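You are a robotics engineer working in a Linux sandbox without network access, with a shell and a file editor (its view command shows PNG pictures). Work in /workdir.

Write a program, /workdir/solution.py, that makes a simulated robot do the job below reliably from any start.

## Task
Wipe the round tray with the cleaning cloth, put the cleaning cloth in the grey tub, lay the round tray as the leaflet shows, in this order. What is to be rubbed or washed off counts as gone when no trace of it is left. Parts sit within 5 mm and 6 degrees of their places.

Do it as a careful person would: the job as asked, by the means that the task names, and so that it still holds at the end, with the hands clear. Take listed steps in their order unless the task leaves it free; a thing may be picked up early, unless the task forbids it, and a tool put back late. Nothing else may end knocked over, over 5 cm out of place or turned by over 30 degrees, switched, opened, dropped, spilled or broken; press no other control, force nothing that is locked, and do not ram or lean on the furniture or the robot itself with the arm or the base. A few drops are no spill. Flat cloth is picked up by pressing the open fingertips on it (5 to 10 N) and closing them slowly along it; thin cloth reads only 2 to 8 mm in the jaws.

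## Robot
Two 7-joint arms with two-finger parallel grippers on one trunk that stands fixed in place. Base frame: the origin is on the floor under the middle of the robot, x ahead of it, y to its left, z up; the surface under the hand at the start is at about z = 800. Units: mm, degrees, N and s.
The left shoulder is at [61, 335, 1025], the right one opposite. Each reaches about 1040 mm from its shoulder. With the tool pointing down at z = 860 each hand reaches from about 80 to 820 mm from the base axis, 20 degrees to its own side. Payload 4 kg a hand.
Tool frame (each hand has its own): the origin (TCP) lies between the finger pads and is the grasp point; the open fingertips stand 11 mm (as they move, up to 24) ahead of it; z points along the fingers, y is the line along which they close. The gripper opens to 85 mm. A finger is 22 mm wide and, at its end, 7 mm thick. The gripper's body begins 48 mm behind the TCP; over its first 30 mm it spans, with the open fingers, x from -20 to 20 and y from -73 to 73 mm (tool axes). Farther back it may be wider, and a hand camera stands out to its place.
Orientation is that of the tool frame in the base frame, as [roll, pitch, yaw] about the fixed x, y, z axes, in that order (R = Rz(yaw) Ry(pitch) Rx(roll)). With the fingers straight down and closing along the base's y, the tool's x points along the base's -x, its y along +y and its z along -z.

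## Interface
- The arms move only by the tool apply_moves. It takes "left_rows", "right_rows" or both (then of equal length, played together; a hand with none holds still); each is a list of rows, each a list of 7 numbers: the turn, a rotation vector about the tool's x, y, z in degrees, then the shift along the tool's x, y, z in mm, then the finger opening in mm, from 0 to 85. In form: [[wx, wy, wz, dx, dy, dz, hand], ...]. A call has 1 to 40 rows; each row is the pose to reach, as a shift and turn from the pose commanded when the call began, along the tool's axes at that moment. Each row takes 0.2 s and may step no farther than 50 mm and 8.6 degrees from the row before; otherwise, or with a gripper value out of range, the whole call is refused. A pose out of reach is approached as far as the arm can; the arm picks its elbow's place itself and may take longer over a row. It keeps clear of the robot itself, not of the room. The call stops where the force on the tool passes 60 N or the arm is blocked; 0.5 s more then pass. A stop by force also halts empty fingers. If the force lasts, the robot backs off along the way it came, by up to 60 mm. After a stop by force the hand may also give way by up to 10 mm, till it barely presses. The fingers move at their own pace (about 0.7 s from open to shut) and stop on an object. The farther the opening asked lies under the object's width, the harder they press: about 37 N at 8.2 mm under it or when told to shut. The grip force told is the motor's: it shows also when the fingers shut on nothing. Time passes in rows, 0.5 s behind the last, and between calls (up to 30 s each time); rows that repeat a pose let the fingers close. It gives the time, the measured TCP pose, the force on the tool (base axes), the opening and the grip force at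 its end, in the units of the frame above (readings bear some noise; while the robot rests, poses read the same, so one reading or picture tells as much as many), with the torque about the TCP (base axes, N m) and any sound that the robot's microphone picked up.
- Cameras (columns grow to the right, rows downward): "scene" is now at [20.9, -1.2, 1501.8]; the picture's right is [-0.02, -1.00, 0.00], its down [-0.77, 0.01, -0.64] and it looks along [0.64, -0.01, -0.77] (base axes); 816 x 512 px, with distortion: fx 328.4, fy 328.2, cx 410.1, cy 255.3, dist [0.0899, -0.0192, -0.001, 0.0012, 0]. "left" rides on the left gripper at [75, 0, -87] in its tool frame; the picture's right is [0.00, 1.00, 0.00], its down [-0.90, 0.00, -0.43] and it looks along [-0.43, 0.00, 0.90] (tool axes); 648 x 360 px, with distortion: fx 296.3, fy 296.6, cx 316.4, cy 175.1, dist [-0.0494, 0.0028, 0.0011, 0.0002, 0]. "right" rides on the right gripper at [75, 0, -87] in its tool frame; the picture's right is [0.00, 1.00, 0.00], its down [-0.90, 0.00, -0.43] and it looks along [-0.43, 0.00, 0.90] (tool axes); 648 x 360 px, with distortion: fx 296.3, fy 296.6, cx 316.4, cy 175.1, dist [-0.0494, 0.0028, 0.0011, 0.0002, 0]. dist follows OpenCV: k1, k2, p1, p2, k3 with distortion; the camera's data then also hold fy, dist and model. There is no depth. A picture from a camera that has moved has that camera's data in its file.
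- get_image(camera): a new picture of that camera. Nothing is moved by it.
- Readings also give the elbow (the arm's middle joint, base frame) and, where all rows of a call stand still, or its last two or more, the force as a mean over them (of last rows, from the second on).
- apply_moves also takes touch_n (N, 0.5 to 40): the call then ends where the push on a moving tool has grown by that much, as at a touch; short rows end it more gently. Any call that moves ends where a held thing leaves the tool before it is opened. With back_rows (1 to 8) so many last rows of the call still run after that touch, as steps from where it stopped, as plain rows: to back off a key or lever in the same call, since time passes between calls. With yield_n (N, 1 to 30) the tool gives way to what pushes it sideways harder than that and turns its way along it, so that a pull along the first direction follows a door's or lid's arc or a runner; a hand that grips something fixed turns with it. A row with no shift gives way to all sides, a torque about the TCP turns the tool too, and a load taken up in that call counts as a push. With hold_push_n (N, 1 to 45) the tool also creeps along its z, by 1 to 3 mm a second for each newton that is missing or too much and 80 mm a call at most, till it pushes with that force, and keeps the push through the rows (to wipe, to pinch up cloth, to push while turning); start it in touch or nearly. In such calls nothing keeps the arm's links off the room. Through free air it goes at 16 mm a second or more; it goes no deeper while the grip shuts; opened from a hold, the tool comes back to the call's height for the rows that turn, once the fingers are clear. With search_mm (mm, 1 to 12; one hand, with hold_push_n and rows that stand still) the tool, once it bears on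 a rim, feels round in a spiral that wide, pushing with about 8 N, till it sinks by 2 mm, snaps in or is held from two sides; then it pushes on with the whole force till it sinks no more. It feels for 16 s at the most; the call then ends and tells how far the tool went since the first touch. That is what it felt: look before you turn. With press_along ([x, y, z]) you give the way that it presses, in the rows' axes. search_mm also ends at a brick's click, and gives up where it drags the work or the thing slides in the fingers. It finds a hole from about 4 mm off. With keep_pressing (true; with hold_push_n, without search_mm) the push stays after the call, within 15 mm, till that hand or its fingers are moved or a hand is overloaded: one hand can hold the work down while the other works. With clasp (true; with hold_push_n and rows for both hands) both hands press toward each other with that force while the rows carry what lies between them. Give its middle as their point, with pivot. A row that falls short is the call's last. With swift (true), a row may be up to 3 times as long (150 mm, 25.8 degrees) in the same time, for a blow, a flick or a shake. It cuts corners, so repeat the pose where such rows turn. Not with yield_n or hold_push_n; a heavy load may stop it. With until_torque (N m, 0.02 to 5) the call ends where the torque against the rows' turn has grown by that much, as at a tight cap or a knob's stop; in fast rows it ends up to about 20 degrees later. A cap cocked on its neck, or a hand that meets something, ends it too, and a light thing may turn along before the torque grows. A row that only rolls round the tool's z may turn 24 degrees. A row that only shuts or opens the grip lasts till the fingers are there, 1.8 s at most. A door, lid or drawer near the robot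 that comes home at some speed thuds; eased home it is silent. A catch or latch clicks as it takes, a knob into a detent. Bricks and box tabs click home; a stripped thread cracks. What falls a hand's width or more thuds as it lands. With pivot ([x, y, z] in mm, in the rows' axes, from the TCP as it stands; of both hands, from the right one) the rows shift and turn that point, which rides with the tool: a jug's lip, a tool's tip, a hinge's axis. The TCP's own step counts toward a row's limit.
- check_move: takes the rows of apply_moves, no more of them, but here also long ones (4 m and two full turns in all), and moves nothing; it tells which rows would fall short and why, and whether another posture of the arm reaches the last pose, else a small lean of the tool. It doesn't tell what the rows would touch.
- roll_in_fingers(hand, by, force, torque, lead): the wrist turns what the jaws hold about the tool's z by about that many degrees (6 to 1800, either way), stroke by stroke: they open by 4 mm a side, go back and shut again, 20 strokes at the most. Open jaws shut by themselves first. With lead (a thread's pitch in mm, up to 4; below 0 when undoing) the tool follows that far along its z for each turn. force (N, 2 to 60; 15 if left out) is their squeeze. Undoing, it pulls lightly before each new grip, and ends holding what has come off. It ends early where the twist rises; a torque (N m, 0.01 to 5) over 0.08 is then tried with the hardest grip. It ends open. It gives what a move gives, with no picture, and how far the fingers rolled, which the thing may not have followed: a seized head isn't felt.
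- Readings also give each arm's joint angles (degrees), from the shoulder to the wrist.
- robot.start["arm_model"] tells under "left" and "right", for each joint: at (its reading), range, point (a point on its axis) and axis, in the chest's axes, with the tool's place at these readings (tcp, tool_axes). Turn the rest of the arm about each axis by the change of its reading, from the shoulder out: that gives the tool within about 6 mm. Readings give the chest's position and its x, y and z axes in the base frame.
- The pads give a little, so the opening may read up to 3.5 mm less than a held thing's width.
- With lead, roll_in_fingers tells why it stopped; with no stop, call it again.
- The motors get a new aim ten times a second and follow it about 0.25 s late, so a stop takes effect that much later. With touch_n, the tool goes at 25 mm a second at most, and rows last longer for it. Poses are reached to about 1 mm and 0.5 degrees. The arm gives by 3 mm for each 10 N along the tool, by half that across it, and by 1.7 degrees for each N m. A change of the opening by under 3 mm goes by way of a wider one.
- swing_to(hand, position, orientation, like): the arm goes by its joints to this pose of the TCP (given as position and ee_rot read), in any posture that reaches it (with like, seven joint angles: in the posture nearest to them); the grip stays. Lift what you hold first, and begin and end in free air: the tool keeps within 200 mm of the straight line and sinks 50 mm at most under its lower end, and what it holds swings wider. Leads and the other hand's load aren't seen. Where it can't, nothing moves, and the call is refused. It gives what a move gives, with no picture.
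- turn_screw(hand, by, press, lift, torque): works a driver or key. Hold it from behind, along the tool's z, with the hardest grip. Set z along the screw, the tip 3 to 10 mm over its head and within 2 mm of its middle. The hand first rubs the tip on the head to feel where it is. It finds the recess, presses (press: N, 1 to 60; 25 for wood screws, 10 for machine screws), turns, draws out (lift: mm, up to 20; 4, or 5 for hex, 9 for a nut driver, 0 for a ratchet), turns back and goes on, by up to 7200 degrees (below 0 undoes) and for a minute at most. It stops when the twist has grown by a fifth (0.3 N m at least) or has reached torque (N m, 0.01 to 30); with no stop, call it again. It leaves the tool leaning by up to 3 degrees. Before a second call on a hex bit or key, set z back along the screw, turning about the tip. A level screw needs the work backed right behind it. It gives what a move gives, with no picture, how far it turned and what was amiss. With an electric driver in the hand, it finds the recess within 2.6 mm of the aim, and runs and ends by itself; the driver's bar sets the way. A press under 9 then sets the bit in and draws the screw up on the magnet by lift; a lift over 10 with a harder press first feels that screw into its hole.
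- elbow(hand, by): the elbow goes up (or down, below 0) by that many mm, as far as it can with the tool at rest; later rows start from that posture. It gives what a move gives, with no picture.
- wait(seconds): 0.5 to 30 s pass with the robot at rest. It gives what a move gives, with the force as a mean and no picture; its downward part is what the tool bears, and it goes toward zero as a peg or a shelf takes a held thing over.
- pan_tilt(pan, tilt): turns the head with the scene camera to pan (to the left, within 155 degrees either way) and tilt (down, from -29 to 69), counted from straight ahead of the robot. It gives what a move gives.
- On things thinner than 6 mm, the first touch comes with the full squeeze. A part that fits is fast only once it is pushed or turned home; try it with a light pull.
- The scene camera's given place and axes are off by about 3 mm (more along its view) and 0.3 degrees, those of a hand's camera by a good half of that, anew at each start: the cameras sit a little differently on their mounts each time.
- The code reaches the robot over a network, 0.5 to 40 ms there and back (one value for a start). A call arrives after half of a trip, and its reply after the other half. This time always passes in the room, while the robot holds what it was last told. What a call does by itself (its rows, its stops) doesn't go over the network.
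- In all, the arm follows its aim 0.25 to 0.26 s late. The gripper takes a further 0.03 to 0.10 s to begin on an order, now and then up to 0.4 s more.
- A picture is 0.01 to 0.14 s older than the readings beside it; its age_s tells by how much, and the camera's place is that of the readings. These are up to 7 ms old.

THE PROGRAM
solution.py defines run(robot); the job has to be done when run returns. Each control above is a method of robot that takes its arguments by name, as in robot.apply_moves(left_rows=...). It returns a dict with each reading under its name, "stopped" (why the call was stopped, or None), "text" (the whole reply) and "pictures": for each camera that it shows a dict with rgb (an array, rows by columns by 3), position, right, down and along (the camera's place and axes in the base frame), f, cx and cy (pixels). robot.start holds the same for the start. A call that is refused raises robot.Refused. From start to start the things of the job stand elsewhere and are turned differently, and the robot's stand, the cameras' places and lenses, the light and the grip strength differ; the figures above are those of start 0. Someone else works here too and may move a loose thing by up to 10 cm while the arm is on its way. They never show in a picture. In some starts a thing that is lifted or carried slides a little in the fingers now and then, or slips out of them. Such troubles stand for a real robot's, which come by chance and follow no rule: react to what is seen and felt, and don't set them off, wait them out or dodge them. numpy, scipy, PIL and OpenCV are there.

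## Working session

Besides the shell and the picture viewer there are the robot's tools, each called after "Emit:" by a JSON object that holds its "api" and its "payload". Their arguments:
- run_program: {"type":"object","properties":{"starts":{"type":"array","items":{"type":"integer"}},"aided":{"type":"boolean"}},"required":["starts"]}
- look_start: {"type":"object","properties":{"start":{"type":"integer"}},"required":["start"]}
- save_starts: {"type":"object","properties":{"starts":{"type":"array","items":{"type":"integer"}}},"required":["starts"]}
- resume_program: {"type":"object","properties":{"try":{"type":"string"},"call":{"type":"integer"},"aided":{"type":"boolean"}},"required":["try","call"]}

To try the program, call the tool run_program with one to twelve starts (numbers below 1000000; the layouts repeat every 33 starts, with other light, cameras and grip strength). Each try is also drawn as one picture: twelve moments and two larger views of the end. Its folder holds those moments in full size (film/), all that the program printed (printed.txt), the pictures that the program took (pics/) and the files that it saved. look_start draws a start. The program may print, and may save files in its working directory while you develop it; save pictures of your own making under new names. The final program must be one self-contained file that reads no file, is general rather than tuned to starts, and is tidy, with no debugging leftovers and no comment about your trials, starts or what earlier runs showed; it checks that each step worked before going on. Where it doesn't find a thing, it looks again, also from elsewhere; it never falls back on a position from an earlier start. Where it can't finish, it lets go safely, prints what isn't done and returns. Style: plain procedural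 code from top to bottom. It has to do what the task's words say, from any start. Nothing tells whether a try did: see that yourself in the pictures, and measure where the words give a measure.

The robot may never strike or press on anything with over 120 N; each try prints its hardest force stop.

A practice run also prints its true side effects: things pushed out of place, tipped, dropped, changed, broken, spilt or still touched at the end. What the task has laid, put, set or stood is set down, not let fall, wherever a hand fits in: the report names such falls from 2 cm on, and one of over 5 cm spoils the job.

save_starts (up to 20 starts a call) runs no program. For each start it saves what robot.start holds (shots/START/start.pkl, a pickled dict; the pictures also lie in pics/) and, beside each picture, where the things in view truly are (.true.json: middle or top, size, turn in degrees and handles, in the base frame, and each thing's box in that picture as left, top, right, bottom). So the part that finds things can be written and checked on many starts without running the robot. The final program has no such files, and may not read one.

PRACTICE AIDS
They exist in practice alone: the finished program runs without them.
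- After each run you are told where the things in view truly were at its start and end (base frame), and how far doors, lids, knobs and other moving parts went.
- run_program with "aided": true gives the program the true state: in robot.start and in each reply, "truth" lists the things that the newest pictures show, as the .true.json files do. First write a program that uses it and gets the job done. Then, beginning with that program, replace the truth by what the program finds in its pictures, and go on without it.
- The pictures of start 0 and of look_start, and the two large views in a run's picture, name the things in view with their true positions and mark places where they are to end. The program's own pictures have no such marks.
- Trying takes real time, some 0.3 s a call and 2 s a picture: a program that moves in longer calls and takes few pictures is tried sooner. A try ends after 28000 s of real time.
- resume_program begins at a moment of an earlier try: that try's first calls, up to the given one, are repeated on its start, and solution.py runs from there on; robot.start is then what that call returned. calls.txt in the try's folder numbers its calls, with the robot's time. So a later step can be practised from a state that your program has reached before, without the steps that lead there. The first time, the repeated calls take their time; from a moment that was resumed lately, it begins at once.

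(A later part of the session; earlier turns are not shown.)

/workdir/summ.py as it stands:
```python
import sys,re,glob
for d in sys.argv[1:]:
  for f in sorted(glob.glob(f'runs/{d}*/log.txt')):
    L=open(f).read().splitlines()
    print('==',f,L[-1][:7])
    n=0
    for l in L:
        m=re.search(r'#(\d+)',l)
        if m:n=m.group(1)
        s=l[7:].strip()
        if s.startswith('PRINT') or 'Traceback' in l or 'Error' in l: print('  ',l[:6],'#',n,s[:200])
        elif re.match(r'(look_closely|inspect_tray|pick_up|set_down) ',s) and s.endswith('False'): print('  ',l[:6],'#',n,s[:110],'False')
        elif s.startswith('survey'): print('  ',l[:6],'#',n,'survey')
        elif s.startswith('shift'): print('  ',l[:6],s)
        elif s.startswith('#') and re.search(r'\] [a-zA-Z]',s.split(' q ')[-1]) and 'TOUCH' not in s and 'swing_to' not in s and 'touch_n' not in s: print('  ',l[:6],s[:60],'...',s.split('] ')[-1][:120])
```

Emit:
{"api": "run_program", "payload": {"starts": [497,660,662,664,669,670,671,674,679,681,688,690], "aided": true}}

```text
start 497: the program ran to its end; ended at 457 s after 264 calls; force stops 0; side effects: none; picture: runs/025_start497/film.png
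truly, at the start (base frame, mm): cleaning cloth middle [686.0, -145.0, 818.0]; round tray middle [692.0, -145.0, 815.0], turned -90.0 degrees; cloth tub top [383.0, -218.0, 804.0], turned -89.0 degrees; coaster middle [339.0, 80.0, 810.0], turned -90.0 degrees; tooth beaker middle [320.0, -15.0, 848.0], turned -177.0 degrees; coaster middle [523.0, 84.0, 806.0], turned 164.0 degrees; tooth beaker middle [433.0, -33.0, 848.0], turned -27.0 degrees; oblong soap dish middle [339.0, 255.0, 810.0], turned -90.0 degrees; wrapped soap middle [520.0, 436.0, 811.0], turned -146.0 degrees; cotton pad jar middle [519.0, 326.0, 830.0], turned 99.0 degrees; jar lid middle [427.0, 181.0, 819.0], turned 11.0 degrees; grey tub middle [383.0, -218.0, 827.0], turned -89.0 degrees; steel service tray middle [385.0, 125.0, 807.0], turned -90.0 degrees
truly, at the end (base frame, mm): cleaning cloth middle [385.0, -221.0, 817.0]; round tray middle [692.0, -145.0, 815.0], turned -90.0 degrees; cloth tub top [383.0, -218.0, 804.0], turned -89.0 degrees; coaster middle [743.0, -190.0, 811.0], turned -151.0 degrees; tooth beaker middle [743.0, -190.0, 854.0], turned 164.0 degrees; coaster middle [743.0, -100.0, 811.0], turned -136.0 degrees; tooth beaker middle [743.0, -98.0, 854.0], turned -16.0 degrees; oblong soap dish middle [644.0, -104.0, 811.0], turned -90.0 degrees; wrapped soap middle [644.0, -103.0, 821.0], turned -90.0 degrees; cotton pad jar middle [643.0, -199.0, 835.0], turned 63.0 degrees; jar lid middle [643.0, -199.0, 873.0], turned -1.0 degrees; grey tub middle [383.0, -218.0, 827.0], turned -89.0 degrees; squeegee middle [603.0, 768.0, 812.0], turned 90.0 degrees
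truly, parts that move: amenity box lid turns from 0 (shut) to 100 (open) degrees: -0 at the start, -0 to -0 on the way, -0 at the end; towel ring turns from 0 (shut) to 100 (open) degrees: 0 at the start, 0 to 0 on the way, 0 at the end; basin stopper slides from 0 (shut) to 13 (open) mm: 13 at the start, 13 to 13 on the way, 13 at the end; right cupboard door turns from 0 (shut) to 100 (open) degrees: 0 at the start, 0 to 0 on the way, 0 at the end; top drawer slides from 0 (shut) to 380 (open) mm: 0 at the start, 0 to 0 on the way, 0 at the end

start 660: the program ran to its end; ended at 1201 s after 721 calls; force stops 0; side effects: none; picture: runs/025_start660/film.png
truly, at the start (base frame, mm): cleaning cloth middle [736.0, -196.0, 818.0]; round tray middle [742.0, -195.0, 815.0], turned -90.0 degrees; cloth tub top [495.0, -261.0, 804.0], turned -89.0 degrees; coaster middle [389.0, 30.0, 810.0], turned -90.0 degrees; tooth beaker middle [481.0, 30.0, 848.0], turned -90.0 degrees; coaster middle [389.0, -60.0, 810.0], turned -90.0 degrees; tooth beaker middle [481.0, -60.0, 848.0], turned -90.0 degrees; oblong soap dish middle [571.0, 145.0, 806.0], turned 77.0 degrees; wrapped soap middle [389.0, 113.0, 815.0], turned -90.0 degrees; cotton pad jar middle [571.0, 325.0, 830.0], turned -92.0 degrees; jar lid middle [481.0, 154.0, 819.0], turned 119.0 degrees; steel service tray middle [435.0, 75.0, 807.0], turned -90.0 degrees; grey tub middle [495.0, -261.0, 827.0], turned -89.0 degrees
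truly, at the end (base frame, mm): cleaning cloth middle [497.0, -262.0, 817.0]; round tray middle [742.0, -195.0, 815.0], turned -90.0 degrees; cloth tub top [495.0, -261.0, 804.0], turned -89.0 degrees; coaster middle [793.0, -149.0, 811.0], turned -91.0 degrees; tooth beaker middle [481.0, 30.0, 848.0], turned -90.0 degrees; coaster middle [791.0, -241.0, 811.0], turned -54.0 degrees; tooth beaker middle [481.0, -60.0, 848.0], turned -90.0 degrees; oblong soap dish middle [568.0, 144.0, 806.0], turned 79.0 degrees; wrapped soap middle [389.0, 113.0, 815.0], turned -90.0 degrees; cotton pad jar middle [692.0, -250.0, 835.0], turned -128.0 degrees; jar lid middle [481.0, 154.0, 819.0], turned 119.0 degrees; grey tub middle [495.0, -261.0, 827.0], turned -89.0 degrees; squeegee middle [653.0, 718.0, 812.0], turned 90.0 degrees
truly, parts that move: amenity box lid turns from 0 (shut) to 100 (open) degrees: -0 at the start, -0 to -0 on the way, -0 at the end; towel ring turns from 0 (shut) to 100 (open) degrees: 0 at the start, 0 to 0 on the way, 0 at the end; basin stopper slides from 0 (shut) to 13 (open) mm: 13 at the start, 13 to 13 on the way, 13 at the end; right cupboard door turns from 0 (shut) to 100 (open) degrees: 0 at the start, 0 to 0 on the way, 0 at the end
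Not done: lay the round tray (not in place: dish).

start 662: the program ran to its end; ended at 511 s after 303 calls; force stops 0; side effects: none; picture: runs/025_start662/film.png
truly, at the start (base frame, mm): cleaning cloth middle [686.0, -145.0, 818.0]; round tray middle [692.0, -145.0, 815.0], turned -90.0 degrees; cloth tub top [383.0, -218.0, 804.0], turned -89.0 degrees; coaster middle [339.0, 80.0, 810.0], turned -90.0 degrees; tooth beaker middle [320.0, -15.0, 848.0], turned -177.0 degrees; coaster middle [523.0, 84.0, 806.0], turned 164.0 degrees; tooth beaker middle [433.0, -33.0, 848.0], turned -27.0 degrees; oblong soap dish middle [339.0, 255.0, 810.0], turned -90.0 degrees; wrapped soap middle [520.0, 436.0, 811.0], turned -146.0 degrees; cotton pad jar middle [519.0, 326.0, 830.0], turned 99.0 degrees; jar lid middle [427.0, 181.0, 819.0], turned 11.0 degrees; grey tub middle [383.0, -218.0, 827.0], turned -89.0 degrees; steel service tray middle [385.0, 125.0, 807.0], turned -90.0 degrees
truly, at the end (base frame, mm): cleaning cloth middle [386.0, -221.0, 817.0]; round tray middle [692.0, -145.0, 815.0], turned -90.0 degrees; cloth tub top [383.0, -218.0, 804.0], turned -89.0 degrees; coaster middle [742.0, -191.0, 811.0], turned -150.0 degrees; tooth beaker middle [743.0, -192.0, 854.0], turned 159.0 degrees; coaster middle [743.0, -99.0, 811.0], turned -136.0 degrees; tooth beaker middle [742.0, -99.0, 854.0], turned -16.0 degrees; oblong soap dish middle [643.0, -104.0, 811.0], turned -90.0 degrees; wrapped soap middle [643.0, -105.0, 821.0], turned -90.0 degrees; cotton pad jar middle [642.0, -201.0, 835.0], turned 51.0 degrees; jar lid middle [641.0, -200.0, 873.0], turned -2.0 degrees; grey tub middle [383.0, -218.0, 827.0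], turned -89.0 degrees; squeegee middle [603.0, 768.0, 812.0], turned 90.0 degrees
truly, parts that move: amenity box lid turns from 0 (shut) to 100 (open) degrees: -0 at the start, -0 to -0 on the way, -0 at the end; towel ring turns from 0 (shut) to 100 (open) degrees: 0 at the start, 0 to 0 on the way, 0 at the end; basin stopper slides from 0 (shut) to 13 (open) mm: 13 at the start, 13 to 13 on the way, 13 at the end; top drawer slides from 0 (shut) to 380 (open) mm: 0 at the start, 0 to 0 on the way, 0 at the end; right cupboard door turns from 0 (shut) to 100 (open) degrees: 0 at the start, 0 to 0 on the way, 0 at the end

start 664: the program ran to its end; ended at 452 s after 259 calls; force stops 0; side effects: none; picture: runs/025_start664/film.png
truly, at the start (base frame, mm): cleaning cloth middle [686.0, -146.0, 818.0]; round tray middle [692.0, -145.0, 815.0], turned -90.0 degrees; cloth tub top [382.0, -191.0, 804.0], turned -85.0 degrees; coaster middle [312.0, 130.0, 810.0], turned 1.0 degrees; tooth beaker middle [518.0, 212.0, 844.0], turned 58.0 degrees; coaster middle [362.0, -15.0, 810.0], turned -38.0 degrees; tooth beaker middle [522.0, 101.0, 844.0], turned 156.0 degrees; oblong soap dish middle [348.0, 274.0, 810.0], turned -89.0 degrees; wrapped soap middle [412.0, 82.0, 815.0], turned -177.0 degrees; cotton pad jar middle [422.0, 265.0, 834.0], turned -90.0 degrees; jar lid middle [422.0, 175.0, 819.0], turned -90.0 degrees; grey tub middle [382.0, -191.0, 827.0], turned -85.0 degrees; steel service tray middle [375.0, 135.0, 807.0], turned -90.0 degrees
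truly, at the end (base frame, mm): cleaning cloth middle [384.0, -193.0, 817.0]; round tray middle [692.0, -145.0, 815.0], turned -90.0 degrees; cloth tub top [382.0, -191.0, 804.0], turned -85.0 degrees; coaster middle [742.0, -191.0, 811.0], turned -24.0 degrees; tooth beaker middle [743.0, -190.0, 854.0], turned 9.0 degrees; coaster middle [743.0, -98.0, 811.0], turned -99.0 degrees; tooth beaker middle [743.0, -98.0, 854.0], turned 156.0 degrees; oblong soap dish middle [644.0, -105.0, 811.0], turned -90.0 degrees; wrapped soap middle [644.0, -104.0, 821.0], turned -91.0 degrees; cotton pad jar middle [642.0, -201.0, 835.0], turned -114.0 degrees; jar lid middle [642.0, -202.0, 873.0], turned -102.0 degrees; grey tub middle [382.0, -191.0, 827.0], turned -85.0 degrees; squeegee middle [603.0, 768.0, 812.0], turned 90.0 degrees
truly, parts that move: amenity box lid turns from 0 (shut) to 100 (open) degrees: -0 at the start, -0 to -0 on the way, -0 at the end; towel ring turns from 0 (shut) to 100 (open) degrees: 0 at the start, 0 to 0 on the way, 0 at the end; right cupboard door turns from 0 (shut) to 100 (open) degrees: 0 at the start, 0 to 0 on the way, 0 at the end; basin stopper slides from 0 (shut) to 13 (open) mm: 13 at the start, 13 to 13 on the way, 13 at the end

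start 669: the program ran to its end; ended at 657 s after 413 calls; force stops 0; side effects: none; picture: runs/025_start669/film.png
truly, at the start (base frame, mm): cleaning cloth middle [686.0, -146.0, 818.0]; round tray middle [692.0, -145.0, 815.0], turned -90.0 degrees; cloth tub top [378.0, -212.0, 804.0], turned -84.0 degrees; coaster middle [330.0, 133.0, 810.0], turned -105.0 degrees; tooth beaker middle [405.0, 378.0, 844.0], turned 66.0 degrees; coaster middle [339.0, -10.0, 810.0], turned -90.0 degrees; tooth beaker middle [433.0, 155.0, 848.0], turned 169.0 degrees; oblong soap dish middle [339.0, 255.0, 810.0], turned -90.0 degrees; wrapped soap middle [516.0, 218.0, 811.0], turned 80.0 degrees; cotton pad jar middle [431.0, 255.0, 834.0], turned -90.0 degrees; jar lid middle [527.0, 112.0, 815.0], turned 54.0 degrees; steel service tray middle [385.0, 125.0, 807.0], turned -90.0 degrees; grey tub middle [378.0, -212.0, 827.0], turned -84.0 degrees
truly, at the end (base frame, mm): cleaning cloth middle [379.0, -213.0, 817.0]; round tray middle [692.0, -145.0, 815.0], turned -90.0 degrees; cloth tub top [378.0, -212.0, 804.0], turned -84.0 degrees; coaster middle [742.0, -191.0, 811.0], turned -127.0 degrees; tooth beaker middle [744.0, -191.0, 854.0], turned 14.0 degrees; coaster middle [742.0, -97.0, 811.0], turned -112.0 degrees; tooth beaker middle [741.0, -97.0, 854.0], turned 169.0 degrees; oblong soap dish middle [641.0, -104.0, 811.0], turned -90.0 degrees; wrapped soap middle [643.0, -104.0, 821.0], turned -90.0 degrees; cotton pad jar middle [641.0, -198.0, 835.0], turned -139.0 degrees; jar lid middle [641.0, -198.0, 873.0], turned 54.0 degrees; grey tub middle [378.0, -212.0, 827.0], turned -84.0 degrees; squeegee middle [603.0,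 768.0, 812.0], turned 90.0 degrees
truly, parts that move: amenity box lid turns from 0 (shut) to 100 (open) degrees: -0 at the start, -0 to -0 on the way, -0 at the end; towel ring turns from 0 (shut) to 100 (open) degrees: 0 at the start, 0 to 0 on the way, 0 at the end; right cupboard door turns from 0 (shut) to 100 (open) degrees: 0 at the start, 0 to 0 on the way, 0 at the end; basin stopper slides from 0 (shut) to 13 (open) mm: 13 at the start, 13 to 13 on the way, 13 at the end

start 670: the program ran to its end; ended at 530 s after 314 calls; force stops 0; side effects: none; picture: runs/025_start670/film.png
truly, at the start (base frame, mm): cleaning cloth middle [686.0, -196.0, 818.0]; round tray middle [692.0, -195.0, 815.0], turned -90.0 degrees; cloth tub top [389.0, -260.0, 804.0], turned -99.0 degrees; coaster middle [475.0, 395.0, 806.0], turned 54.0 degrees; tooth beaker middle [522.0, 17.0, 844.0], turned -97.0 degrees; coaster middle [527.0, 184.0, 806.0], turned -121.0 degrees; tooth beaker middle [428.0, -6.0, 848.0], turned -95.0 degrees; oblong soap dish middle [334.0, 188.0, 810.0], turned -90.0 degrees; wrapped soap middle [319.0, 75.0, 815.0], turned 135.0 degrees; cotton pad jar middle [417.0, 160.0, 834.0], turned -58.0 degrees; jar lid middle [329.0, -12.0, 819.0], turned -92.0 degrees; grey tub middle [389.0, -260.0, 827.0], turned -99.0 degrees; steel service tray middle [380.0, 58.0, 807.0], turned -90.0 degrees
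truly, at the end (base frame, mm): cleaning cloth middle [389.0, -261.0, 817.0]; round tray middle [692.0, -195.0, 815.0], turned -90.0 degrees; cloth tub top [389.0, -260.0, 804.0], turned -99.0 degrees; coaster middle [743.0, -240.0, 811.0], turned 6.0 degrees; tooth beaker middle [743.0, -149.0, 854.0], turned -74.0 degrees; coaster middle [742.0, -150.0, 811.0], turned -61.0 degrees; tooth beaker middle [744.0, -240.0, 854.0], turned -119.0 degrees; oblong soap dish middle [643.0, -154.0, 811.0], turned -90.0 degrees; wrapped soap middle [643.0, -154.0, 821.0], turned -90.0 degrees; cotton pad jar middle [643.0, -250.0, 835.0], turned -70.0 degrees; jar lid middle [643.0, -250.0, 873.0], turned -115.0 degrees; grey tub middle [389.0, -260.0, 827.0], turned -99.0 degrees; squeegee middle [603.0, 718.0, 812.0], turned 90.0 degrees
truly, parts that move: amenity box lid turns from 0 (shut) to 100 (open) degrees: -0 at the start, -0 to -0 on the way, -0 at the end; towel ring turns from 0 (shut) to 100 (open) degrees: 0 at the start, 0 to 0 on the way, 0 at the end; top drawer slides from 0 (shut) to 380 (open) mm: 0 at the start, 0 to 0 on the way, 0 at the end; basin stopper slides from 0 (shut) to 13 (open) mm: 13 at the start, 13 to 13 on the way, 13 at the end

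start 671: the program ran to its end; ended at 520 s after 291 calls; force stops 0; side effects: none; picture: runs/025_start671/film.png
truly, at the start (base frame, mm): cleaning cloth middle [686.0, -45.0, 818.0]; round tray middle [692.0, -45.0, 815.0], turned -90.0 degrees; cloth tub top [410.0, -110.0, 804.0], turned -100.0 degrees; coaster middle [342.0, 192.0, 810.0], turned 53.0 degrees; tooth beaker middle [431.0, 180.0, 848.0], turned -90.0 degrees; coaster middle [339.0, 90.0, 810.0], turned -90.0 degrees; tooth beaker middle [450.0, 90.0, 848.0], turned -148.0 degrees; oblong soap dish middle [446.0, 269.0, 810.0], turned -106.0 degrees; wrapped soap middle [374.0, 369.0, 815.0], turned -83.0 degrees; cotton pad jar middle [528.0, 314.0, 830.0], turned 180.0 degrees; jar lid middle [464.0, 513.0, 815.0], turned -36.0 degrees; grey tub middle [410.0, -110.0, 827.0], turned -100.0 degrees; steel service tray middle [385.0, 225.0, 807.0], turned -90.0 degrees
truly, at the end (base frame, mm): cleaning cloth middle [412.0, -114.0, 817.0]; round tray middle [692.0, -45.0, 815.0], turned -90.0 degrees; cloth tub top [410.0, -110.0, 804.0], turned -100.0 degrees; coaster middle [743.0, -91.0, 811.0], turned 16.0 degrees; tooth beaker middle [743.0, 2.0, 854.0], turned -103.0 degrees; coaster middle [743.0, 1.0, 811.0], turned -126.0 degrees; tooth beaker middle [743.0, -90.0, 854.0], turned 176.0 degrees; oblong soap dish middle [642.0, -5.0, 811.0], turned -90.0 degrees; wrapped soap middle [641.0, -5.0, 821.0], turned -90.0 degrees; cotton pad jar middle [644.0, -99.0, 835.0], turned 180.0 degrees; jar lid middle [644.0, -99.0, 873.0], turned -144.0 degrees
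truly, parts that move: amenity box lid turns from 0 (shut) to 100 (open) degrees: -0 at the start, -0 to -0 on the way, -0 at the end; towel ring turns from 0 (shut) to 100 (open) degrees: 0 at the start, 0 to 0 on the way, 0 at the end; basin stopper slides from 0 (shut) to 13 (open) mm: 13 at the start, 13 to 13 on the way, 13 at the end; right cupboard door turns from 0 (shut) to 100 (open) degrees: 0 at the start, 0 to 0 on the way, 0 at the end; top drawer slides from 0 (shut) to 380 (open) mm: 0 at the start, 0 to 0 on the way, 0 at the end

start 674: the program ran to its end; ended at 546 s after 320 calls; force stops 0; side effects: none; picture: runs/025_start674/film.png
truly, at the start (base frame, mm): cleaning cloth middle [686.0, -96.0, 818.0]; round tray middle [692.0, -95.0, 815.0], turned -90.0 degrees; cloth tub top [370.0, -171.0, 804.0], turned -84.0 degrees; coaster middle [339.0, 130.0, 810.0], turned -90.0 degrees; tooth beaker middle [431.0, 130.0, 848.0], turned -90.0 degrees; coaster middle [320.0, 45.0, 810.0], turned -159.0 degrees; tooth beaker middle [431.0, 40.0, 848.0], turned -90.0 degrees; oblong soap dish middle [454.0, 464.0, 806.0], turned 128.0 degrees; wrapped soap middle [363.0, 272.0, 815.0], turned 105.0 degrees; cotton pad jar middle [431.0, 305.0, 834.0], turned -90.0 degrees; jar lid middle [515.0, 240.0, 815.0], turned -100.0 degrees; grey tub middle [370.0, -171.0, 827.0], turned -84.0 degrees; steel service tray middle [385.0, 175.0, 807.0], turned -90.0 degrees
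truly, at the end (base frame, mm): cleaning cloth middle [374.0, -170.0, 818.0]; round tray middle [692.0, -95.0, 815.0], turned -90.0 degrees; cloth tub top [370.0, -171.0, 804.0], turned -84.0 degrees; coaster middle [743.0, -140.0, 811.0], turned -102.0 degrees; tooth beaker middle [743.0, -138.0, 854.0], turned -149.0 degrees; coaster middle [744.0, -49.0, 811.0], turned -87.0 degrees; tooth beaker middle [744.0, -50.0, 854.0], turned -76.0 degrees; oblong soap dish middle [642.0, -53.0, 811.0], turned -90.0 degrees; wrapped soap middle [641.0, -53.0, 821.0], turned -90.0 degrees; cotton pad jar middle [641.0, -150.0, 835.0], turned -126.0 degrees; jar lid middle [641.0, -150.0, 873.0], turned -96.0 degrees; grey tub middle [370.0, -171.0, 827.0], turned -84.0 degrees; squeegee middle [603.0, 818.0, 812.0], turned 90.0 degrees
truly, parts that move: amenity box lid turns from 0 (shut) to 100 (open) degrees: -0 at the start, -0 to -0 on the way, -0 at the end; towel ring turns from 0 (shut) to 100 (open) degrees: 0 at the start, 0 to 0 on the way, 0 at the end; right cupboard door turns from 0 (shut) to 100 (open) degrees: 0 at the start, 0 to 0 on the way, 0 at the end; basin stopper slides from 0 (shut) to 13 (open) mm: 13 at the start, 13 to 13 on the way, 13 at the end; top drawer slides from 0 (shut) to 380 (open) mm: 0 at the start, 0 to 0 on the way, 0 at the end

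start 679: the program ran to its end; ended at 462 s after 269 calls; force stops 0; side effects: none; picture: runs/025_start679/film.png
truly, at the start (base frame, mm): cleaning cloth middle [736.0, -146.0, 818.0]; round tray middle [742.0, -145.0, 815.0], turned -90.0 degrees; cloth tub top [436.0, -223.0, 804.0], turned -91.0 degrees; coaster middle [381.0, 87.0, 810.0], turned -179.0 degrees; tooth beaker middle [578.0, 187.0, 844.0], turned -147.0 degrees; coaster middle [482.0, 135.0, 810.0], turned -149.0 degrees; tooth beaker middle [481.0, -10.0, 848.0], turned -90.0 degrees; oblong soap dish middle [389.0, 255.0, 810.0], turned -90.0 degrees; wrapped soap middle [556.0, -89.0, 811.0], turned 101.0 degrees; cotton pad jar middle [491.0, 356.0, 830.0], turned -83.0 degrees; jar lid middle [369.0, 165.0, 819.0], turned 97.0 degrees; grey tub middle [436.0, -223.0, 827.0], turned -91.0 degrees; steel service tray middle [435.0, 125.0, 807.0], turned -90.0 degrees; towel ring middle [260.0, -200.0, 670.0], turned to 0.0 degrees (shut 0.0, open 100.0)
truly, at the end (base frame, mm): cleaning cloth middle [439.0, -224.0, 817.0]; round tray middle [742.0, -145.0, 815.0], turned -90.0 degrees; cloth tub top [436.0, -223.0, 804.0], turned -91.0 degrees; coaster middle [790.0, -100.0, 811.0], turned 85.0 degrees; tooth beaker middle [791.0, -100.0, 854.0], turned -158.0 degrees; coaster middle [793.0, -190.0, 811.0], turned -172.0 degrees; tooth beaker middle [794.0, -190.0, 854.0], turned -114.0 degrees; oblong soap dish middle [692.0, -106.0, 811.0], turned -90.0 degrees; wrapped soap middle [692.0, -107.0, 821.0], turned -89.0 degrees; cotton pad jar middle [691.0, -201.0, 835.0], turned -154.0 degrees; jar lid middle [691.0, -200.0, 873.0], turned 95.0 degrees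; grey tub middle [436.0, -223.0, 827.0], turned -91.0 degrees; squeegee middle [653.0, 768.0, 812.0], turned 90.0 degrees
truly, parts that move: towel ring turns from 0 (shut) to 100 (open) degrees: 0 at the start, 0 to 0 on the way, 0 at the end; amenity box lid turns from 0 (shut) to 100 (open) degrees: -0 at the start, -0 to -0 on the way, -0 at the end; top drawer slides from 0 (shut) to 380 (open) mm: 0 at the start, 0 to 0 on the way, 0 at the end; basin stopper slides from 0 (shut) to 13 (open) mm: 13 at the start, 13 to 13 on the way, 13 at the end; right cupboard door turns from 0 (shut) to 100 (open) degrees: 0 at the start, 0 to 0 on the way, 0 at the end

start 681: the program ran to its end; ended at 943 s after 645 calls; force stops 0; side effects: none; picture: runs/025_start681/film.png
truly, at the start (base frame, mm): cleaning cloth middle [736.0, -246.0, 818.0]; round tray middle [742.0, -245.0, 815.0], turned -90.0 degrees; cloth tub top [472.0, -315.0, 804.0], turned -93.0 degrees; coaster middle [573.0, -35.0, 806.0], turned 32.0 degrees; tooth beaker middle [560.0, 163.0, 844.0], turned 11.0 degrees; coaster middle [389.0, -110.0, 810.0], turned -90.0 degrees; tooth beaker middle [578.0, 77.0, 844.0], turned 161.0 degrees; oblong soap dish middle [580.0, 333.0, 806.0], turned -159.0 degrees; wrapped soap middle [360.0, 84.0, 815.0], turned -94.0 degrees; cotton pad jar middle [481.0, 155.0, 834.0], turned -90.0 degrees; jar lid middle [456.0, -28.0, 819.0], turned 156.0 degrees; steel service tray middle [435.0, 25.0, 807.0], turned -90.0 degrees; grey tub middle [472.0, -315.0, 827.0], turned -93.0 degrees
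truly, at the end (base frame, mm): cleaning cloth middle [473.0, -318.0, 817.0]; round tray middle [742.0, -245.0, 815.0], turned -90.0 degrees; cloth tub top [472.0, -315.0, 804.0], turned -93.0 degrees; coaster middle [791.0, -290.0, 811.0], turned 9.0 degrees; tooth beaker middle [791.0, -199.0, 854.0], turned -37.0 degrees; coaster middle [789.0, -199.0, 811.0], turned -150.0 degrees; tooth beaker middle [794.0, -291.0, 854.0], turned 102.0 degrees; oblong soap dish middle [687.0, -203.0, 811.0], turned 90.0 degrees; wrapped soap middle [687.0, -201.0, 821.0], turned -90.0 degrees; cotton pad jar middle [693.0, -298.0, 835.0], turned -127.0 degrees; jar lid middle [693.0, -299.0, 873.0], turned 130.0 degrees; grey tub middle [472.0, -315.0, 827.0], turned -93.0 degrees; squeegee middle [653.0, 668.0, 812.0], turned 90.0 degrees
truly, parts that move: amenity box lid turns from 0 (shut) to 100 (open) degrees: -0 at the start, -0 to -0 on the way, -0 at the end; towel ring turns from 0 (shut) to 100 (open) degrees: 0 at the start, 0 to 0 on the way, 0 at the end; basin stopper slides from 0 (shut) to 13 (open) mm: 13 at the start, 13 to 13 on the way, 13 at the end

start 688: the program ran to its end; ended at 600 s after 350 calls; force stops 0; side effects: none; picture: runs/025_start688/film.png
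truly, at the start (base frame, mm): cleaning cloth middle [736.0, -246.0, 818.0]; round tray middle [742.0, -245.0, 815.0], turned -90.0 degrees; cloth tub top [450.0, -308.0, 804.0], turned -84.0 degrees; coaster middle [495.0, -74.0, 810.0], turned -28.0 degrees; tooth beaker middle [564.0, 155.0, 844.0], turned 6.0 degrees; coaster middle [380.0, -116.0, 810.0], turned 171.0 degrees; tooth beaker middle [575.0, 61.0, 844.0], turned 5.0 degrees; oblong soap dish middle [389.0, 155.0, 810.0], turned -90.0 degrees; wrapped soap middle [389.0, 63.0, 815.0], turned -90.0 degrees; cotton pad jar middle [560.0, 270.0, 830.0], turned 175.0 degrees; jar lid middle [481.0, 65.0, 819.0], turned -90.0 degrees; grey tub middle [450.0, -308.0, 827.0], turned -84.0 degrees; steel service tray middle [435.0, 25.0, 807.0], turned -90.0 degrees
truly, at the end (base frame, mm): cleaning cloth middle [453.0, -308.0, 817.0]; round tray middle [742.0, -245.0, 815.0], turned -90.0 degrees; cloth tub top [450.0, -308.0, 804.0], turned -84.0 degrees; coaster middle [793.0, -291.0, 811.0], turned -39.0 degrees; tooth beaker middle [794.0, -292.0, 854.0], turned -67.0 degrees; coaster middle [793.0, -198.0, 811.0], turned -117.0 degrees; tooth beaker middle [793.0, -199.0, 854.0], turned -31.0 degrees; oblong soap dish middle [690.0, -204.0, 811.0], turned -90.0 degrees; wrapped soap middle [691.0, -202.0, 821.0], turned -91.0 degrees; cotton pad jar middle [693.0, -301.0, 835.0], turned 114.0 degrees; jar lid middle [691.0, -301.0, 873.0], turned -101.0 degrees; grey tub middle [450.0, -308.0, 827.0], turned -84.0 degrees; squeegee middle [653.0, 668.0, 812.0], turned 90.0 degrees
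truly, parts that move: amenity box lid turns from 0 (shut) to 100 (open) degrees: -0 at the start, -0 to -0 on the way, -0 at the end; towel ring turns from 0 (shut) to 100 (open) degrees: 0 at the start, 0 to 0 on the way, 0 at the end; basin stopper slides from 0 (shut) to 13 (open) mm: 13 at the start, 13 to 13 on the way, 13 at the end; top drawer slides from 0 (shut) to 380 (open) mm: 0 at the start, 0 to 0 on the way, 0 at the end

start 690: the program ran to its end; ended at 444 s after 255 calls; force stops 0; side effects: none; picture: runs/025_start690/film.png
truly, at the start (base frame, mm): cleaning cloth middle [686.0, -146.0, 818.0]; round tray middle [692.0, -145.0, 815.0], turned -90.0 degrees; cloth tub top [408.0, -203.0, 804.0], turned -101.0 degrees; coaster middle [339.0, 80.0, 810.0], turned -90.0 degrees; tooth beaker middle [431.0, 80.0, 848.0], turned -90.0 degrees; coaster middle [339.0, -10.0, 810.0], turned -90.0 degrees; tooth beaker middle [431.0, -10.0, 848.0], turned -90.0 degrees; oblong soap dish middle [339.0, 255.0, 810.0], turned -90.0 degrees; wrapped soap middle [528.0, 63.0, 811.0], turned 79.0 degrees; cotton pad jar middle [522.0, 318.0, 830.0], turned -123.0 degrees; jar lid middle [435.0, 273.0, 819.0], turned -15.0 degrees; steel service tray middle [385.0, 125.0, 807.0], turned -90.0 degrees; grey tub middle [408.0, -203.0, 827.0], turned -101.0 degrees
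truly, at the end (base frame, mm): cleaning cloth middle [409.0, -206.0, 816.0]; round tray middle [692.0, -145.0, 815.0], turned -90.0 degrees; cloth tub top [408.0, -203.0, 804.0], turned -101.0 degrees; coaster middle [741.0, -98.0, 811.0], turned -66.0 degrees; tooth beaker middle [740.0, -188.0, 854.0], turned -139.0 degrees; coaster middle [741.0, -189.0, 811.0], turned -162.0 degrees; tooth beaker middle [741.0, -98.0, 854.0], turned -78.0 degrees; oblong soap dish middle [640.0, -104.0, 811.0], turned -90.0 degrees; wrapped soap middle [640.0, -105.0, 821.0], turned -90.0 degrees; cotton pad jar middle [642.0, -200.0, 835.0], turned -146.0 degrees; jar lid middle [642.0, -200.0, 873.0], turned -74.0 degrees; grey tub middle [408.0, -203.0, 827.0], turned -101.0 degrees; squeegee middle [603.0, 768.0, 812.0], turned 90.0 degrees
truly, parts that move: amenity box lid turns from 0 (shut) to 100 (open) degrees: -0 at the start, -0 to -0 on the way, -0 at the end; towel ring turns from 0 (shut) to 100 (open) degrees: 0 at the start, 0 to 0 on the way, 0 at the end; basin stopper slides from 0 (shut) to 13 (open) mm: 13 at the start, 13 to 13 on the way, 13 at the end; right cupboard door turns from 0 (shut) to 100 (open) degrees: 0 at the start, 0 to 0 on the way, 0 at the end
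```

```bash
cd /workdir; python summ.py 025 2>&1 | cut -c1-200 | tail -40; grep -n "dish" runs/025_start660/log.txt | grep -v "CONF\|SURVEY\|confirm" | cut -c1-230 | head -50
```

```text
     46.7 shift [-4.6  0.1  2.4]
    242.0 #132 r n21 [341.9 -14.2 839.8] w 50.4 f [ 0.8  0.9 -0.6] q [ ... stopped in row 2 (right hand): the held thing left the tool
    242.0 # 132 set_down <plan right <coaster [340.   -9.6 804. ] y0.0 s0.68>->[741.9 -98.4 805. ] w62.6 take[342.7 -15.7 827. False
    457.9 shift [0. 0. 0.]
    482.2 #289 l n13 [419.6 155.5 853.6] w 28.5 f [-0.6 -0.9 -0.5] q [ ... stopped in row 12 (left hand): the held thing left the tool
    482.2 # 289 set_down <plan left <soap [513.9 217.3 800. ] y79.8 s0.74>->[339.1  -9.8 804. ] w40 take[ 515.   221.6  835.4  False
    522.4 # 319 set_down <plan right <soap [448.6 191.3 804. ] y116.6 s0.50>->[ 641.6 -104.   810. ] w40 take[448.2 190.9 838. False
    565.6 #350 r n12 [362.2  35.6 853.5] w 48.2 f [-0.1  0.4 -0.9] q [ ... stopped in row 9 (right hand): the held thing left the tool
    565.6 # 350 set_down <plan right <soap [449.2 193.1 804.3] y-62.9 s0.50 lean[ 2.4 -6.8] UPSET>->[338.8 -10.1 804. ] w60 ta False
== runs/025_start670/log.txt  529.6 
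     32.5 # 16 survey
     49.8 shift [-0.9 -0.7  0.5]
    186.0 # 94 pick_up <plan right <coaster [475.3 396.  800. ] y0.0 s0.76>->[ 742.1 -240.7  805. ] w62.6 take[470.6 387.9 82 False
    218.4 # 120 survey
== runs/025_start671/log.txt  519.8 
     33.9 # 16 survey
     50.2 shift [ 1.6 -0.8 -3.8]
    265.4 shift [ 0.6  0.6 -0.7]
== runs/025_start674/log.txt  546.3 
     30.8 # 16 survey
     47.1 shift [-0.5 -0.1 -2.2]
    192.3 #101 r n18 [337.2 129.1 837.5] w 50.4 f [-0.4  0.4  0.8] q [ ... stopped in row 2 (right hand): the held thing left the tool
    192.3 # 101 set_down <plan right <coaster [338.8 130.  804. ] y0.0 s0.80>->[ 742.  -140.6  805. ] w62.6 take[337.5 129.5 8 False
    305.6 shift [ 0.7 -0.7 -3. ]
== runs/025_start679/log.txt  462.4 
     57.4 # 29 survey
     77.0 shift [ 0.5 -0.6 -3.3]
== runs/025_start681/log.txt  943.1 
     55.3 # 29 survey
     74.7 shift [ 1.4  0.9 -5.5]
    339.8 shift [-1.4 -1.3  1.6]
== runs/025_start688/log.txt  600.2 
     54.5 # 29 survey
     73.7 shift [-1.   0.9  0.2]
    167.6 # 85 pick_up <plan right <jar [559.7 269.6 800. ] y0.0 s0.85>->[ 690.7 -300.5  805. ] w54 take[558.9 268.2 848.9  6 False
    227.3 # 123 survey
    373.2 shift [ 0.4  1.8 -2.6]
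== runs/025_start690/log.txt  444.2 
     32.2 # 16 survey
     48.7 shift [-0.8 -0.7 -0.5]
164: 169.5 plan_next [<coaster [ 791.9 -241.   805. ] y-90.0> <coaster [ 791.9 -149.   805. ] y-90.0> <dish [ 691.9 -155.   805. ] y-90.0>] [<lid [480.9 155.7 804. ] y0.0 s0.90> <soap [389.4 110.7 804. ] y-90.6 s0.81> <beaker [483
227: 207.7 plan_next [<coaster [ 791.9 -149.   805. ] y-90.0> <dish [ 691.9 -155.   805. ] y-90.0>] [<lid [480.9 155.7 804. ] y0.0 s0.90> <soap [389.4 110.7 804. ] y-90.6 s0.81> <beaker [483.9  31.2 804. ] y0.0 s0.64>] => <plan ri
298: 245.5 plan_next [<dish [ 691.9 -155.   805. ] y-90.0>] [<lid [480.9 155.7 804. ] y0.0 s0.90> <soap [390.2 113.3 804. ] y-90.4 s0.81> <beaker [483.9  31.2 804. ] y0.0 s0.64>] => <plan left <dish [572.4 146.7 800. ] y-105.2 s0.
317: 266.9   LEAN <dish [569.  145.3 807.1] y-102.8 s0.88 lean[0.6 0.5] UPSET> dish err [-2.   0.2  7.5] tilt 0 dyaw -179.8 True
318: 266.9 measure_freely left <dish [569.  145.3 807.1] y-102.8 s0.88 lean[0.6 0.5] UPSET> . => True
319: 266.9 look_closely <dish [569.  145.3 807.1] y-102.8 s0.88 lean[0.6 0.5] UPSET> => True
326: 266.9 transfer <plan left <dish [569.  145.3 807.1] y-102.8 s0.88 lean[0.6 0.5] UPSET>->[394.9 -13.6 804. ] w4 take[597.5 139.9 829.9  74.8   0. ] put[376.6 -32.  833.9 -45.    0. ] c8.4 wide22> => False
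341: 286.4 plan_next [<dish [ 691.9 -155.   805. ] y-90.0>] [<dish [569.  145.3 807.1] y-102.8 s0.88 lean[0.6 0.5] UPSET> <lid [480.9 153.  804. ] y0.0 s0.86> <soap [387.9 115.5 804. ] y-90.6 s0.79>] => <plan left <dish [569.  145
350: 300.6   LEAN <dish [569.  145.3 807.1] y-103.0 s0.88 lean[0.2 0.5] UPSET> dish err [-1.9  0.2  7.5] tilt 0 dyaw -180.0 True
351: 300.6 measure_freely left <dish [569.  145.3 807.1] y-103.0 s0.88 lean[0.2 0.5] UPSET> . => True
352: 300.6 look_closely <dish [569.  145.3 807.1] y-103.0 s0.88 lean[0.2 0.5] UPSET> => True
367: 316.0 pick_up <plan left <dish [569.  145.3 807.1] y-103.0 s0.88 lean[0.2 0.5] UPSET>->[395.2 -12.4 804. ] w4 take[577.8 182.2 837.1 -13.   -0.5] put[395.2  25.6 833.9   0.    0. ] c25.9 wide22> => False
380: 327.2   LEAN <dish [568.9 145.3 806.9] y-102.8 s0.88 lean[0.4 0.4] UPSET> dish err [-2.1  0.2  7.2] tilt 0 dyaw -179.8 True
381: 327.2 measure_freely left <dish [568.9 145.3 806.9] y-102.8 s0.88 lean[0.4 0.4] UPSET> . => True
382: 327.2 look_closely <dish [568.9 145.3 806.9] y-102.8 s0.88 lean[0.4 0.4] UPSET> => True
383: 327.2   TRUTH dish[571.0, 145.0, 806.0]t0
384: 327.2 find_again left <dish [568.9 145.3 806.9] y-102.8 s0.88 lean[0.4 0.4] UPSET> [577.6 182.6 800. ] => True
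398: 337.7 transfer <plan left <dish [568.9 145.3 806.9] y-102.8 s0.88 lean[0.4 0.4] UPSET>->[395.2 -12.4 804. ] w4 take[577.7 182.2 837.3 -12.8  -0.7] put[395.2  25.6 833.9   0.    0. ] c23.9 wide22> => False
413: 352.6 plan_next [<dish [ 691.9 -155.   805. ] y-90.0>] [<dish [568.9 145.3 806.9] y-102.8 s0.88 lean[0.4 0.4] UPSET> <lid [480.9 153.  804. ] y0.0 s0.86> <soap [387.9 117.  804. ] y-90.6 s0.79>] => <plan left <dish [568.9 145
422: 368.1   LEAN <dish [568.8 145.2 807.2] y-102.9 s0.88 lean[0.1 0.6] UPSET> dish err [-2.1  0.2  7.5] tilt 0 dyaw -179.9 True
423: 368.1 measure_freely left <dish [568.8 145.2 807.2] y-102.9 s0.88 lean[0.1 0.6] UPSET> . => True
424: 368.1 look_closely <dish [568.8 145.2 807.2] y-102.9 s0.88 lean[0.1 0.6] UPSET> => True
437: 382.5 pick_up <plan left <dish [568.8 145.2 807.2] y-102.9 s0.88 lean[0.1 0.6] UPSET>->[395.1 -12.  804. ] w4 take[560.7 108.1 837.1 -12.9  -0.6] put[395.1 -50.  833.9   0.    0. ] c10.8 wide22> => False
450: 393.6   LEAN <dish [568.7 145.3 807.2] y-102.9 s0.88 lean[0.4 0.7] UPSET> dish err [-2.2  0.2  7.6] tilt 0 dyaw -179.9 True
451: 393.6 measure_freely left <dish [568.7 145.3 807.2] y-102.9 s0.88 lean[0.4 0.7] UPSET> . => True
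452: 393.6 look_closely <dish [568.7 145.3 807.2] y-102.9 s0.88 lean[0.4 0.7] UPSET> => True
453: 393.6   TRUTH dish[571.0, 145.0, 806.0]t0
454: 393.6 find_again left <dish [568.7 145.3 807.2] y-102.9 s0.88 lean[0.4 0.7] UPSET> [560.8 108.9 800. ] => True
468: 404.3 transfer <plan left <dish [568.7 145.3 807.2] y-102.9 s0.88 lean[0.4 0.7] UPSET>->[395.1 -12.  804. ] w4 take[560.7 108.1 836.6 -12.8  -0.5] put[395.1 -50.  833.9   0.    0. ] c8.9 wide22> => False
483: 418.9 plan_next [<dish [ 691.9 -155.   805. ] y-90.0>] [<dish [568.7 145.3 807.2] y-102.9 s0.88 lean[0.4 0.7] UPSET> <lid [480.9 153.  804. ] y0.0 s0.88> <soap [387.9 115.5 804. ] y-90.6 s0.80>] => <plan left <dish [568.7 145
492: 432.3   LEAN <dish [568.8 145.2 807. ] y-103.0 s0.88 lean[0.1 0.6] UPSET> dish err [-2.1  0.2  7.3] tilt 0 dyaw 180.0 True
493: 432.3 measure_freely left <dish [568.8 145.2 807. ] y-103.0 s0.88 lean[0.1 0.6] UPSET> . => True
494: 432.3 look_closely <dish [568.8 145.2 807. ] y-103.0 s0.88 lean[0.1 0.6] UPSET> => True
507: 447.2 pick_up <plan left <dish [568.8 145.2 807. ] y-103.0 s0.88 lean[0.1 0.6] UPSET>->[395.4 -12.1 804. ] w4 take[594.2 139.3 836.6  77.    0. ] put[369.4 -12.1 833.9 -90.    0. ] c6.8 wide22> => False
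520: 460.2   LEAN <dish [568.1 145.4 806.8] y-102.8 s0.87 lean[0.4 0.4] UPSET> dish err [-1.9  0.3  7.1] tilt 0 dyaw -179.8 True
521: 460.2 measure_freely left <dish [568.1 145.4 806.8] y-102.8 s0.87 lean[0.4 0.4] UPSET> . => True
522: 460.2 look_closely <dish [568.1 145.4 806.8] y-102.8 s0.87 lean[0.4 0.4] UPSET> => True
523: 460.2   TRUTH dish[570.0, 145.0, 806.0]t0
524: 460.2 find_again left <dish [568.1 145.4 806.8] y-102.8 s0.87 lean[0.4 0.4] UPSET> [594.3 138.2 800. ] => True
538: 470.9 transfer <plan left <dish [568.1 145.4 806.8] y-102.8 s0.87 lean[0.4 0.4] UPSET>->[395.4 -12.1 804. ] w4 take[594.1 139.3 836.8  77.1   0.2] put[369.4 -12.1 833.9 -90.    0. ] c8.5 wide22> => False
553: 486.7 plan_next [<dish [ 691.9 -155.   805. ] y-90.0>] [<dish [568.1 145.4 806.8] y-102.8 s0.87 lean[0.4 0.4] UPSET> <lid [480.9 153.  804. ] y0.0 s0.88> <soap [389.4 115.5 804. ] y-90.6 s0.79>] => <plan left <dish [568.1 145
562: 500.9   LEAN <dish [567.8 145.3 807.3] y-103.0 s0.87 lean[0.4 0.6] UPSET> dish err [-2.2  0.3  7.7] tilt 0 dyaw -180.0 True
563: 500.9 measure_freely left <dish [567.8 145.3 807.3] y-103.0 s0.87 lean[0.4 0.6] UPSET> . => True
564: 500.9 look_closely <dish [567.8 145.3 807.3] y-103.0 s0.87 lean[0.4 0.6] UPSET> => True
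577: 513.7 pick_up <plan left <dish [567.8 145.3 807.3] y-103.0 s0.87 lean[0.4 0.6] UPSET>->[395.5 -12.2 804. ] w4 take[576.7 182.2 837.4 -13.   -0.7] put[395.5  25.8 833.9   0.    0. ] c25.2 wide22> => False
590: 524.3   LEAN <dish [567.9 145.4 806.7] y-102.8 s0.87 lean[0.3 0.3] UPSET> dish err [-2.   0.3  7. ] tilt 0 dyaw -179.8 True
591: 524.3 measure_freely left <dish [567.9 145.4 806.7] y-102.8 s0.87 lean[0.3 0.3] UPSET> . => True
592: 524.3 look_closely <dish [567.9 145.4 806.7] y-102.8 s0.87 lean[0.3 0.3] UPSET> => True
593: 524.3   TRUTH dish[570.0, 145.0, 806.0]t0
594: 524.3 find_again left <dish [567.9 145.4 806.7] y-102.8 s0.87 lean[0.3 0.3] UPSET> [577.  181.6 800. ] => True
```

```bash
cd /workdir; sed -n 298,378p runs/025_start660/log.txt | cut -c1-200; grep -n "shift\|calibrate" runs/025_start660/log.txt | head
```

```text
 245.5 plan_next [<dish [ 691.9 -155.   805. ] y-90.0>] [<lid [480.9 155.7 804. ] y0.0 s0.90> <soap [390.2 113.3 804. ] y-90.4 s0.81> <beaker [483.9  31.2 804. ] y0.0 s0.64>] => <plan left <dish [572.
 248.6   #135 r n4 [ 655.9 -256.4 1041.3] w 85.2 f [-0.3  0.1  0. ] q [ 2 27 -6 75  1 58  7] 
 250.6   #136 swing_to right [469.8, -469.4, 1079.2] [-18.8, 16.6, 0.2, 80.6, -0.1, 82.7, 4.2] None
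 254.3   #137 l n15 [493.9 215.  940.8] w 85.4 f [ 0.2 -0.8 -0.3] q [-19  31 -31  94  -5  61  97] 
 254.3   #138 pic left
 257.3   #139 l n12 [428.3 179.6 938.9] w 85.4 f [-0.1  0.6  0.2] q [ 14  13  -9 114   3  43  -2] 
 257.3   #140 pic left
 260.4   #141 l n12 [446.4 103.  940.4] w 85.4 f [ 0.  -0.7 -0.8] q [  52   27   12   96   17   61 -107] 
 260.4   #142 pic left
 260.4 calibrate left => None
 260.4   shift [ 1.2  0.7 -5.9]
 263.4   #143 l n12 [515.8 169.4 940.4] w 85.4 f [ 1.4 -0.7  0.6] q [  0  20 -24 110  16  33 -14] 
 263.4   #144 pic left
 263.4   CONF dish err [-1.5  0.1  0.4] tilt 0 dyaw -180.0
 263.4 confirm <dish [569.5 145.1 800. ] y-103.0 s0.69> . => 0.91
 264.8   #145 l n3 [450.8 126.6 940.2] w 85.4 f [ 0.1 -0.3 -0.6] q [  4  15 -28 116  15  31 -14] 
 264.8   #146 pic left
 266.9   #147 l n4 [491.5 235.8 939.6] w 85.4 f [ 0.2  0.4 -0.1] q [ -6  15 -22 117  12  30 -10] 
 266.9   #148 pic left
 266.9   LEAN <dish [569.  145.3 807.1] y-102.8 s0.88 lean[0.6 0.5] UPSET> dish err [-2.   0.2  7.5] tilt 0 dyaw -179.8 True
 266.9 measure_freely left <dish [569.  145.3 807.1] y-102.8 s0.88 lean[0.6 0.5] UPSET> . => True
 266.9 look_closely <dish [569.  145.3 807.1] y-102.8 s0.88 lean[0.6 0.5] UPSET> => True
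 266.9   CONF lid err [-3.4  0.6  0.5] tilt 0
 266.9 confirm <lid [477.6 154.6 804. ] y0.0 s0.90> . => 0.97
 266.9   CONF lid err [-3.4  0.6  0.5] tilt 0
 266.9 confirm <lid [477.6 154.6 804. ] y0.0 s0.90> . => 0.97
 266.9 confirm <beaker [483.9  31.2 804. ] y0.0 s0.64> . => 0
 266.9 all_there . => False
 266.9 transfer <plan left <dish [569.  145.3 807.1] y-102.8 s0.88 lean[0.6 0.5] UPSET>->[394.9 -13.6 804. ] w4 take[597.5 139.9 829.9  74.8   0. ] put[376.6 -32.  833.9 -45.    0. ] c8.4 wide22> => F
 272.2   #149 l n4 [ 444.2  356.8 1038.8] w 85.4 f [ 0.4 -0.1  0.3] q [-31   0 -20 112 -11  50  30] 
 274.6   #150 swing_to left [329.5, 639.9, 1120.3] [-63.2, 5.9, -2.6, 89.4, -15.8, 76.2, 63.5] None
 274.6   #151 pic scene
 275.3   #152 l n1 [ 342.2  607.8 1120.7] w 85.4 f [0.1 0.2 0.3] q [-60   3  -4  92 -15  75  59] 
 277.3   #153 swing_to left [371.4, 540.3, 1094.1] [-53.8, -0.8, -9.2, 101.2, -13.7, 67.2, 48.8] None
 277.3   #154 pic left
 279.4   #155 r n4 [ 440.6 -328.1 1080.2] w 85.2 f [0.2 0.8 0.4] q [ -4  10  -6  89   1  81 -16] 
 283.7   #156 swing_to right [371.7, 4.5, 1093.8] [56.8, 12.1, -0.4, 86.7, 16.1, 72.0, -61.0] None
 283.7   #157 pic right
 286.4   #158 r n10 [ 682.1 -208.1 1028.9] w 85.2 f [-0.3 -0.5  0. ] q [13 32  5 70 -4 59  3] 
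 286.4   #159 pic right
 286.4   TRUTH
 286.4 survey => None
 286.4   SURVEY <dish [569.  145.3 807.1] y-102.8 s0.88 lean[0.6 0.5] UPSET> <jar [ 692.8 -250.8  805. ] y-90.0 s0.74> <coaster [ 792.  -240.9  805. ] y-90.0 s0.63> <coaster [ 793.4 -148.6  805. ] y-9
 286.4 plan_next [<dish [ 691.9 -155.   805. ] y-90.0>] [<dish [569.  145.3 807.1] y-102.8 s0.88 lean[0.6 0.5] UPSET> <lid [480.9 153.  804. ] y0.0 s0.86> <soap [387.9 115.5 804. ] y-90.6 s0.79>] => <
 293.3   #160 r n3 [ 618.3 -285.1 1037.3] w 85.2 f [-1.  -0.2  0.3] q [ 5 21  4 85 -6 54 12] 
 295.4   #161 swing_to right [469.7, -469.8, 1080.1] [-19.3, 16.6, -0.5, 80.5, 0.3, 82.8, 3.8] None
 298.1   #162 l n11 [515.8 165.2 941.8] w 85.4 f [-0.2  0.   0.4] q [ -3  21 -29 109  20  34 -17] 
 298.1   #163 pic left
 299.3   #164 l n3 [448.6 130.2 940.8] w 85.4 f [-0.4 -0.6 -0.4] q [  0  15 -33 117  18  30 -16] 
 299.3   #165 pic left
 300.6   #166 l n4 [490.7 235.7 939.6] w 85.4 f [-0.3 -0.1  0.8] q [-10  16 -27 116  15  31 -13] 
 300.6   #167 pic left
 300.6   LEAN <dish [569.  145.3 807.1] y-103.0 s0.88 lean[0.2 0.5] UPSET> dish err [-1.9  0.2  7.5] tilt 0 dyaw -180.0 True
 300.6 measure_freely left <dish [569.  145.3 807.1] y-103.0 s0.88 lean[0.2 0.5] UPSET> . => True
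 300.6 look_closely <dish [569.  145.3 807.1] y-103.0 s0.88 lean[0.2 0.5] UPSET> => True
 300.6   CONF lid err [-3.4  0.7  0.5] tilt 0
 300.6 confirm <lid [477.6 154.7 804. ] y0.0 s0.86> . => 0.97
 300.6 all_there . => True
 306.3   #168 l n4 [576.  180.2 940. ] w 22.0 f [ 0.   0.3 -0.2] q [ 10  37 -11  75   7  69  -9] 
 310.1   #169 l n2 touch_n=4 [578.7 182.6 878.3] w 22.0 f [-0.1 -0.4 -0.1] q [ 10  41 -11  80   8  60  -9] 
 310.1   #170 pic left
 310.1   CONF dish err [-1.9  0.2  7.5] tilt 0 dyaw -180.0
 310.1 confirm <dish [569.  145.3 807.1] y-103.0 s0.88 lean[0.2 0.5] UPSET> . => 0.87
 310.1 all_there . => True
 311.5   #171 l n1 touch_n=4 [578.2 182.7 859.6] w 22.0 f [-0.5  0.   1.5] q [ 10  42 -10  81   8  58  -9] 
 312.9   #172 l n1 touch_n=4 [576.6 182.2 837.4] w 22.0 f [ 0.1 -0.4  0.8] q [ 10  44 -10  83   8  54  -9] 
 313.6   #173 l n1 touch_n=6 [578.5 181.9 835.8] w 22.0 f [ 0.3 -0.6  0.6] q [ 10  44 -10  83   9  55  -9] 
 314.3   #174 l n1 touch_n=6 [577.6 182.7 837.1] w 22.0 f [-0.2  0.4  0.1] q [ 10  44 -10  83   8  55 -10] 
 316.0   #175 l n3 [577.6 182.6 837.1] w 0.0 f [-0.1 -0.1  0.3] q [ 10  44 -10  83   8  55 -10] 
 316.0 pick_up <plan left <dish [569.  145.3 807.1] y-103.0 s0.88 lean[0.2 0.5] UPSET>->[395.2 -12.4 804. ] w4 take[577.8 182.2 837.1 -13.   -0.5] put[395.2  25.6 833.9   0.    0. ] c25.9 wide22> => F
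 316.0 put_back left => None
 317.5   #176 l n3 [577.6 182.6 837.1] w 21.8 f [ 0.2 -0.3  0.5] q [ 10  44 -10  83   8  55 -10] 
 318.8   #177 l n3 [577.3 183.1 876.9] w 21.8 f [-0.1  0.7  0. ] q [ 10  41 -10  81   8  60  -9] 
 319.7   #178 l n2 [578.4 183.2 940.1] w 21.8 f [-0.6 -0.3 -0.8] q [ 10  37 -11  75   7  69  -8] 
 321.0   #179 l n4 [519.9 199.4 981.4] w 85.0 f [0.1 0.2 0.2] q [  4  15 -14 106   5  39  -4] 
 321.0   #180 pic left
 324.8   #181 l n3 [513.7 166.1 939.8] w 85.0 f [0.7 0.1 0. ] q [  9  19 -14 110   9  32  -7] 
 324.8   #182 pic left
 325.9   #183 l n3 [452.  128.8 942.9] w 85.0 f [-0.6 -0.5 -1.2] q [ 13  14 -17 117   9  30  -8] 
 325.9   #184 pic left
 327.2   #185 l n4 [489.1 234.3 937.9] w 85.2 f [0.6 0.6 1. ] q [  2  14 -12 117   5  29  -4] 
28:  48.4 calibrate right => None
29:  48.4   shift [-1.1  1.1  0.2]
307: 260.4 calibrate left => None
308: 260.4   shift [ 1.2  0.7 -5.9]
```

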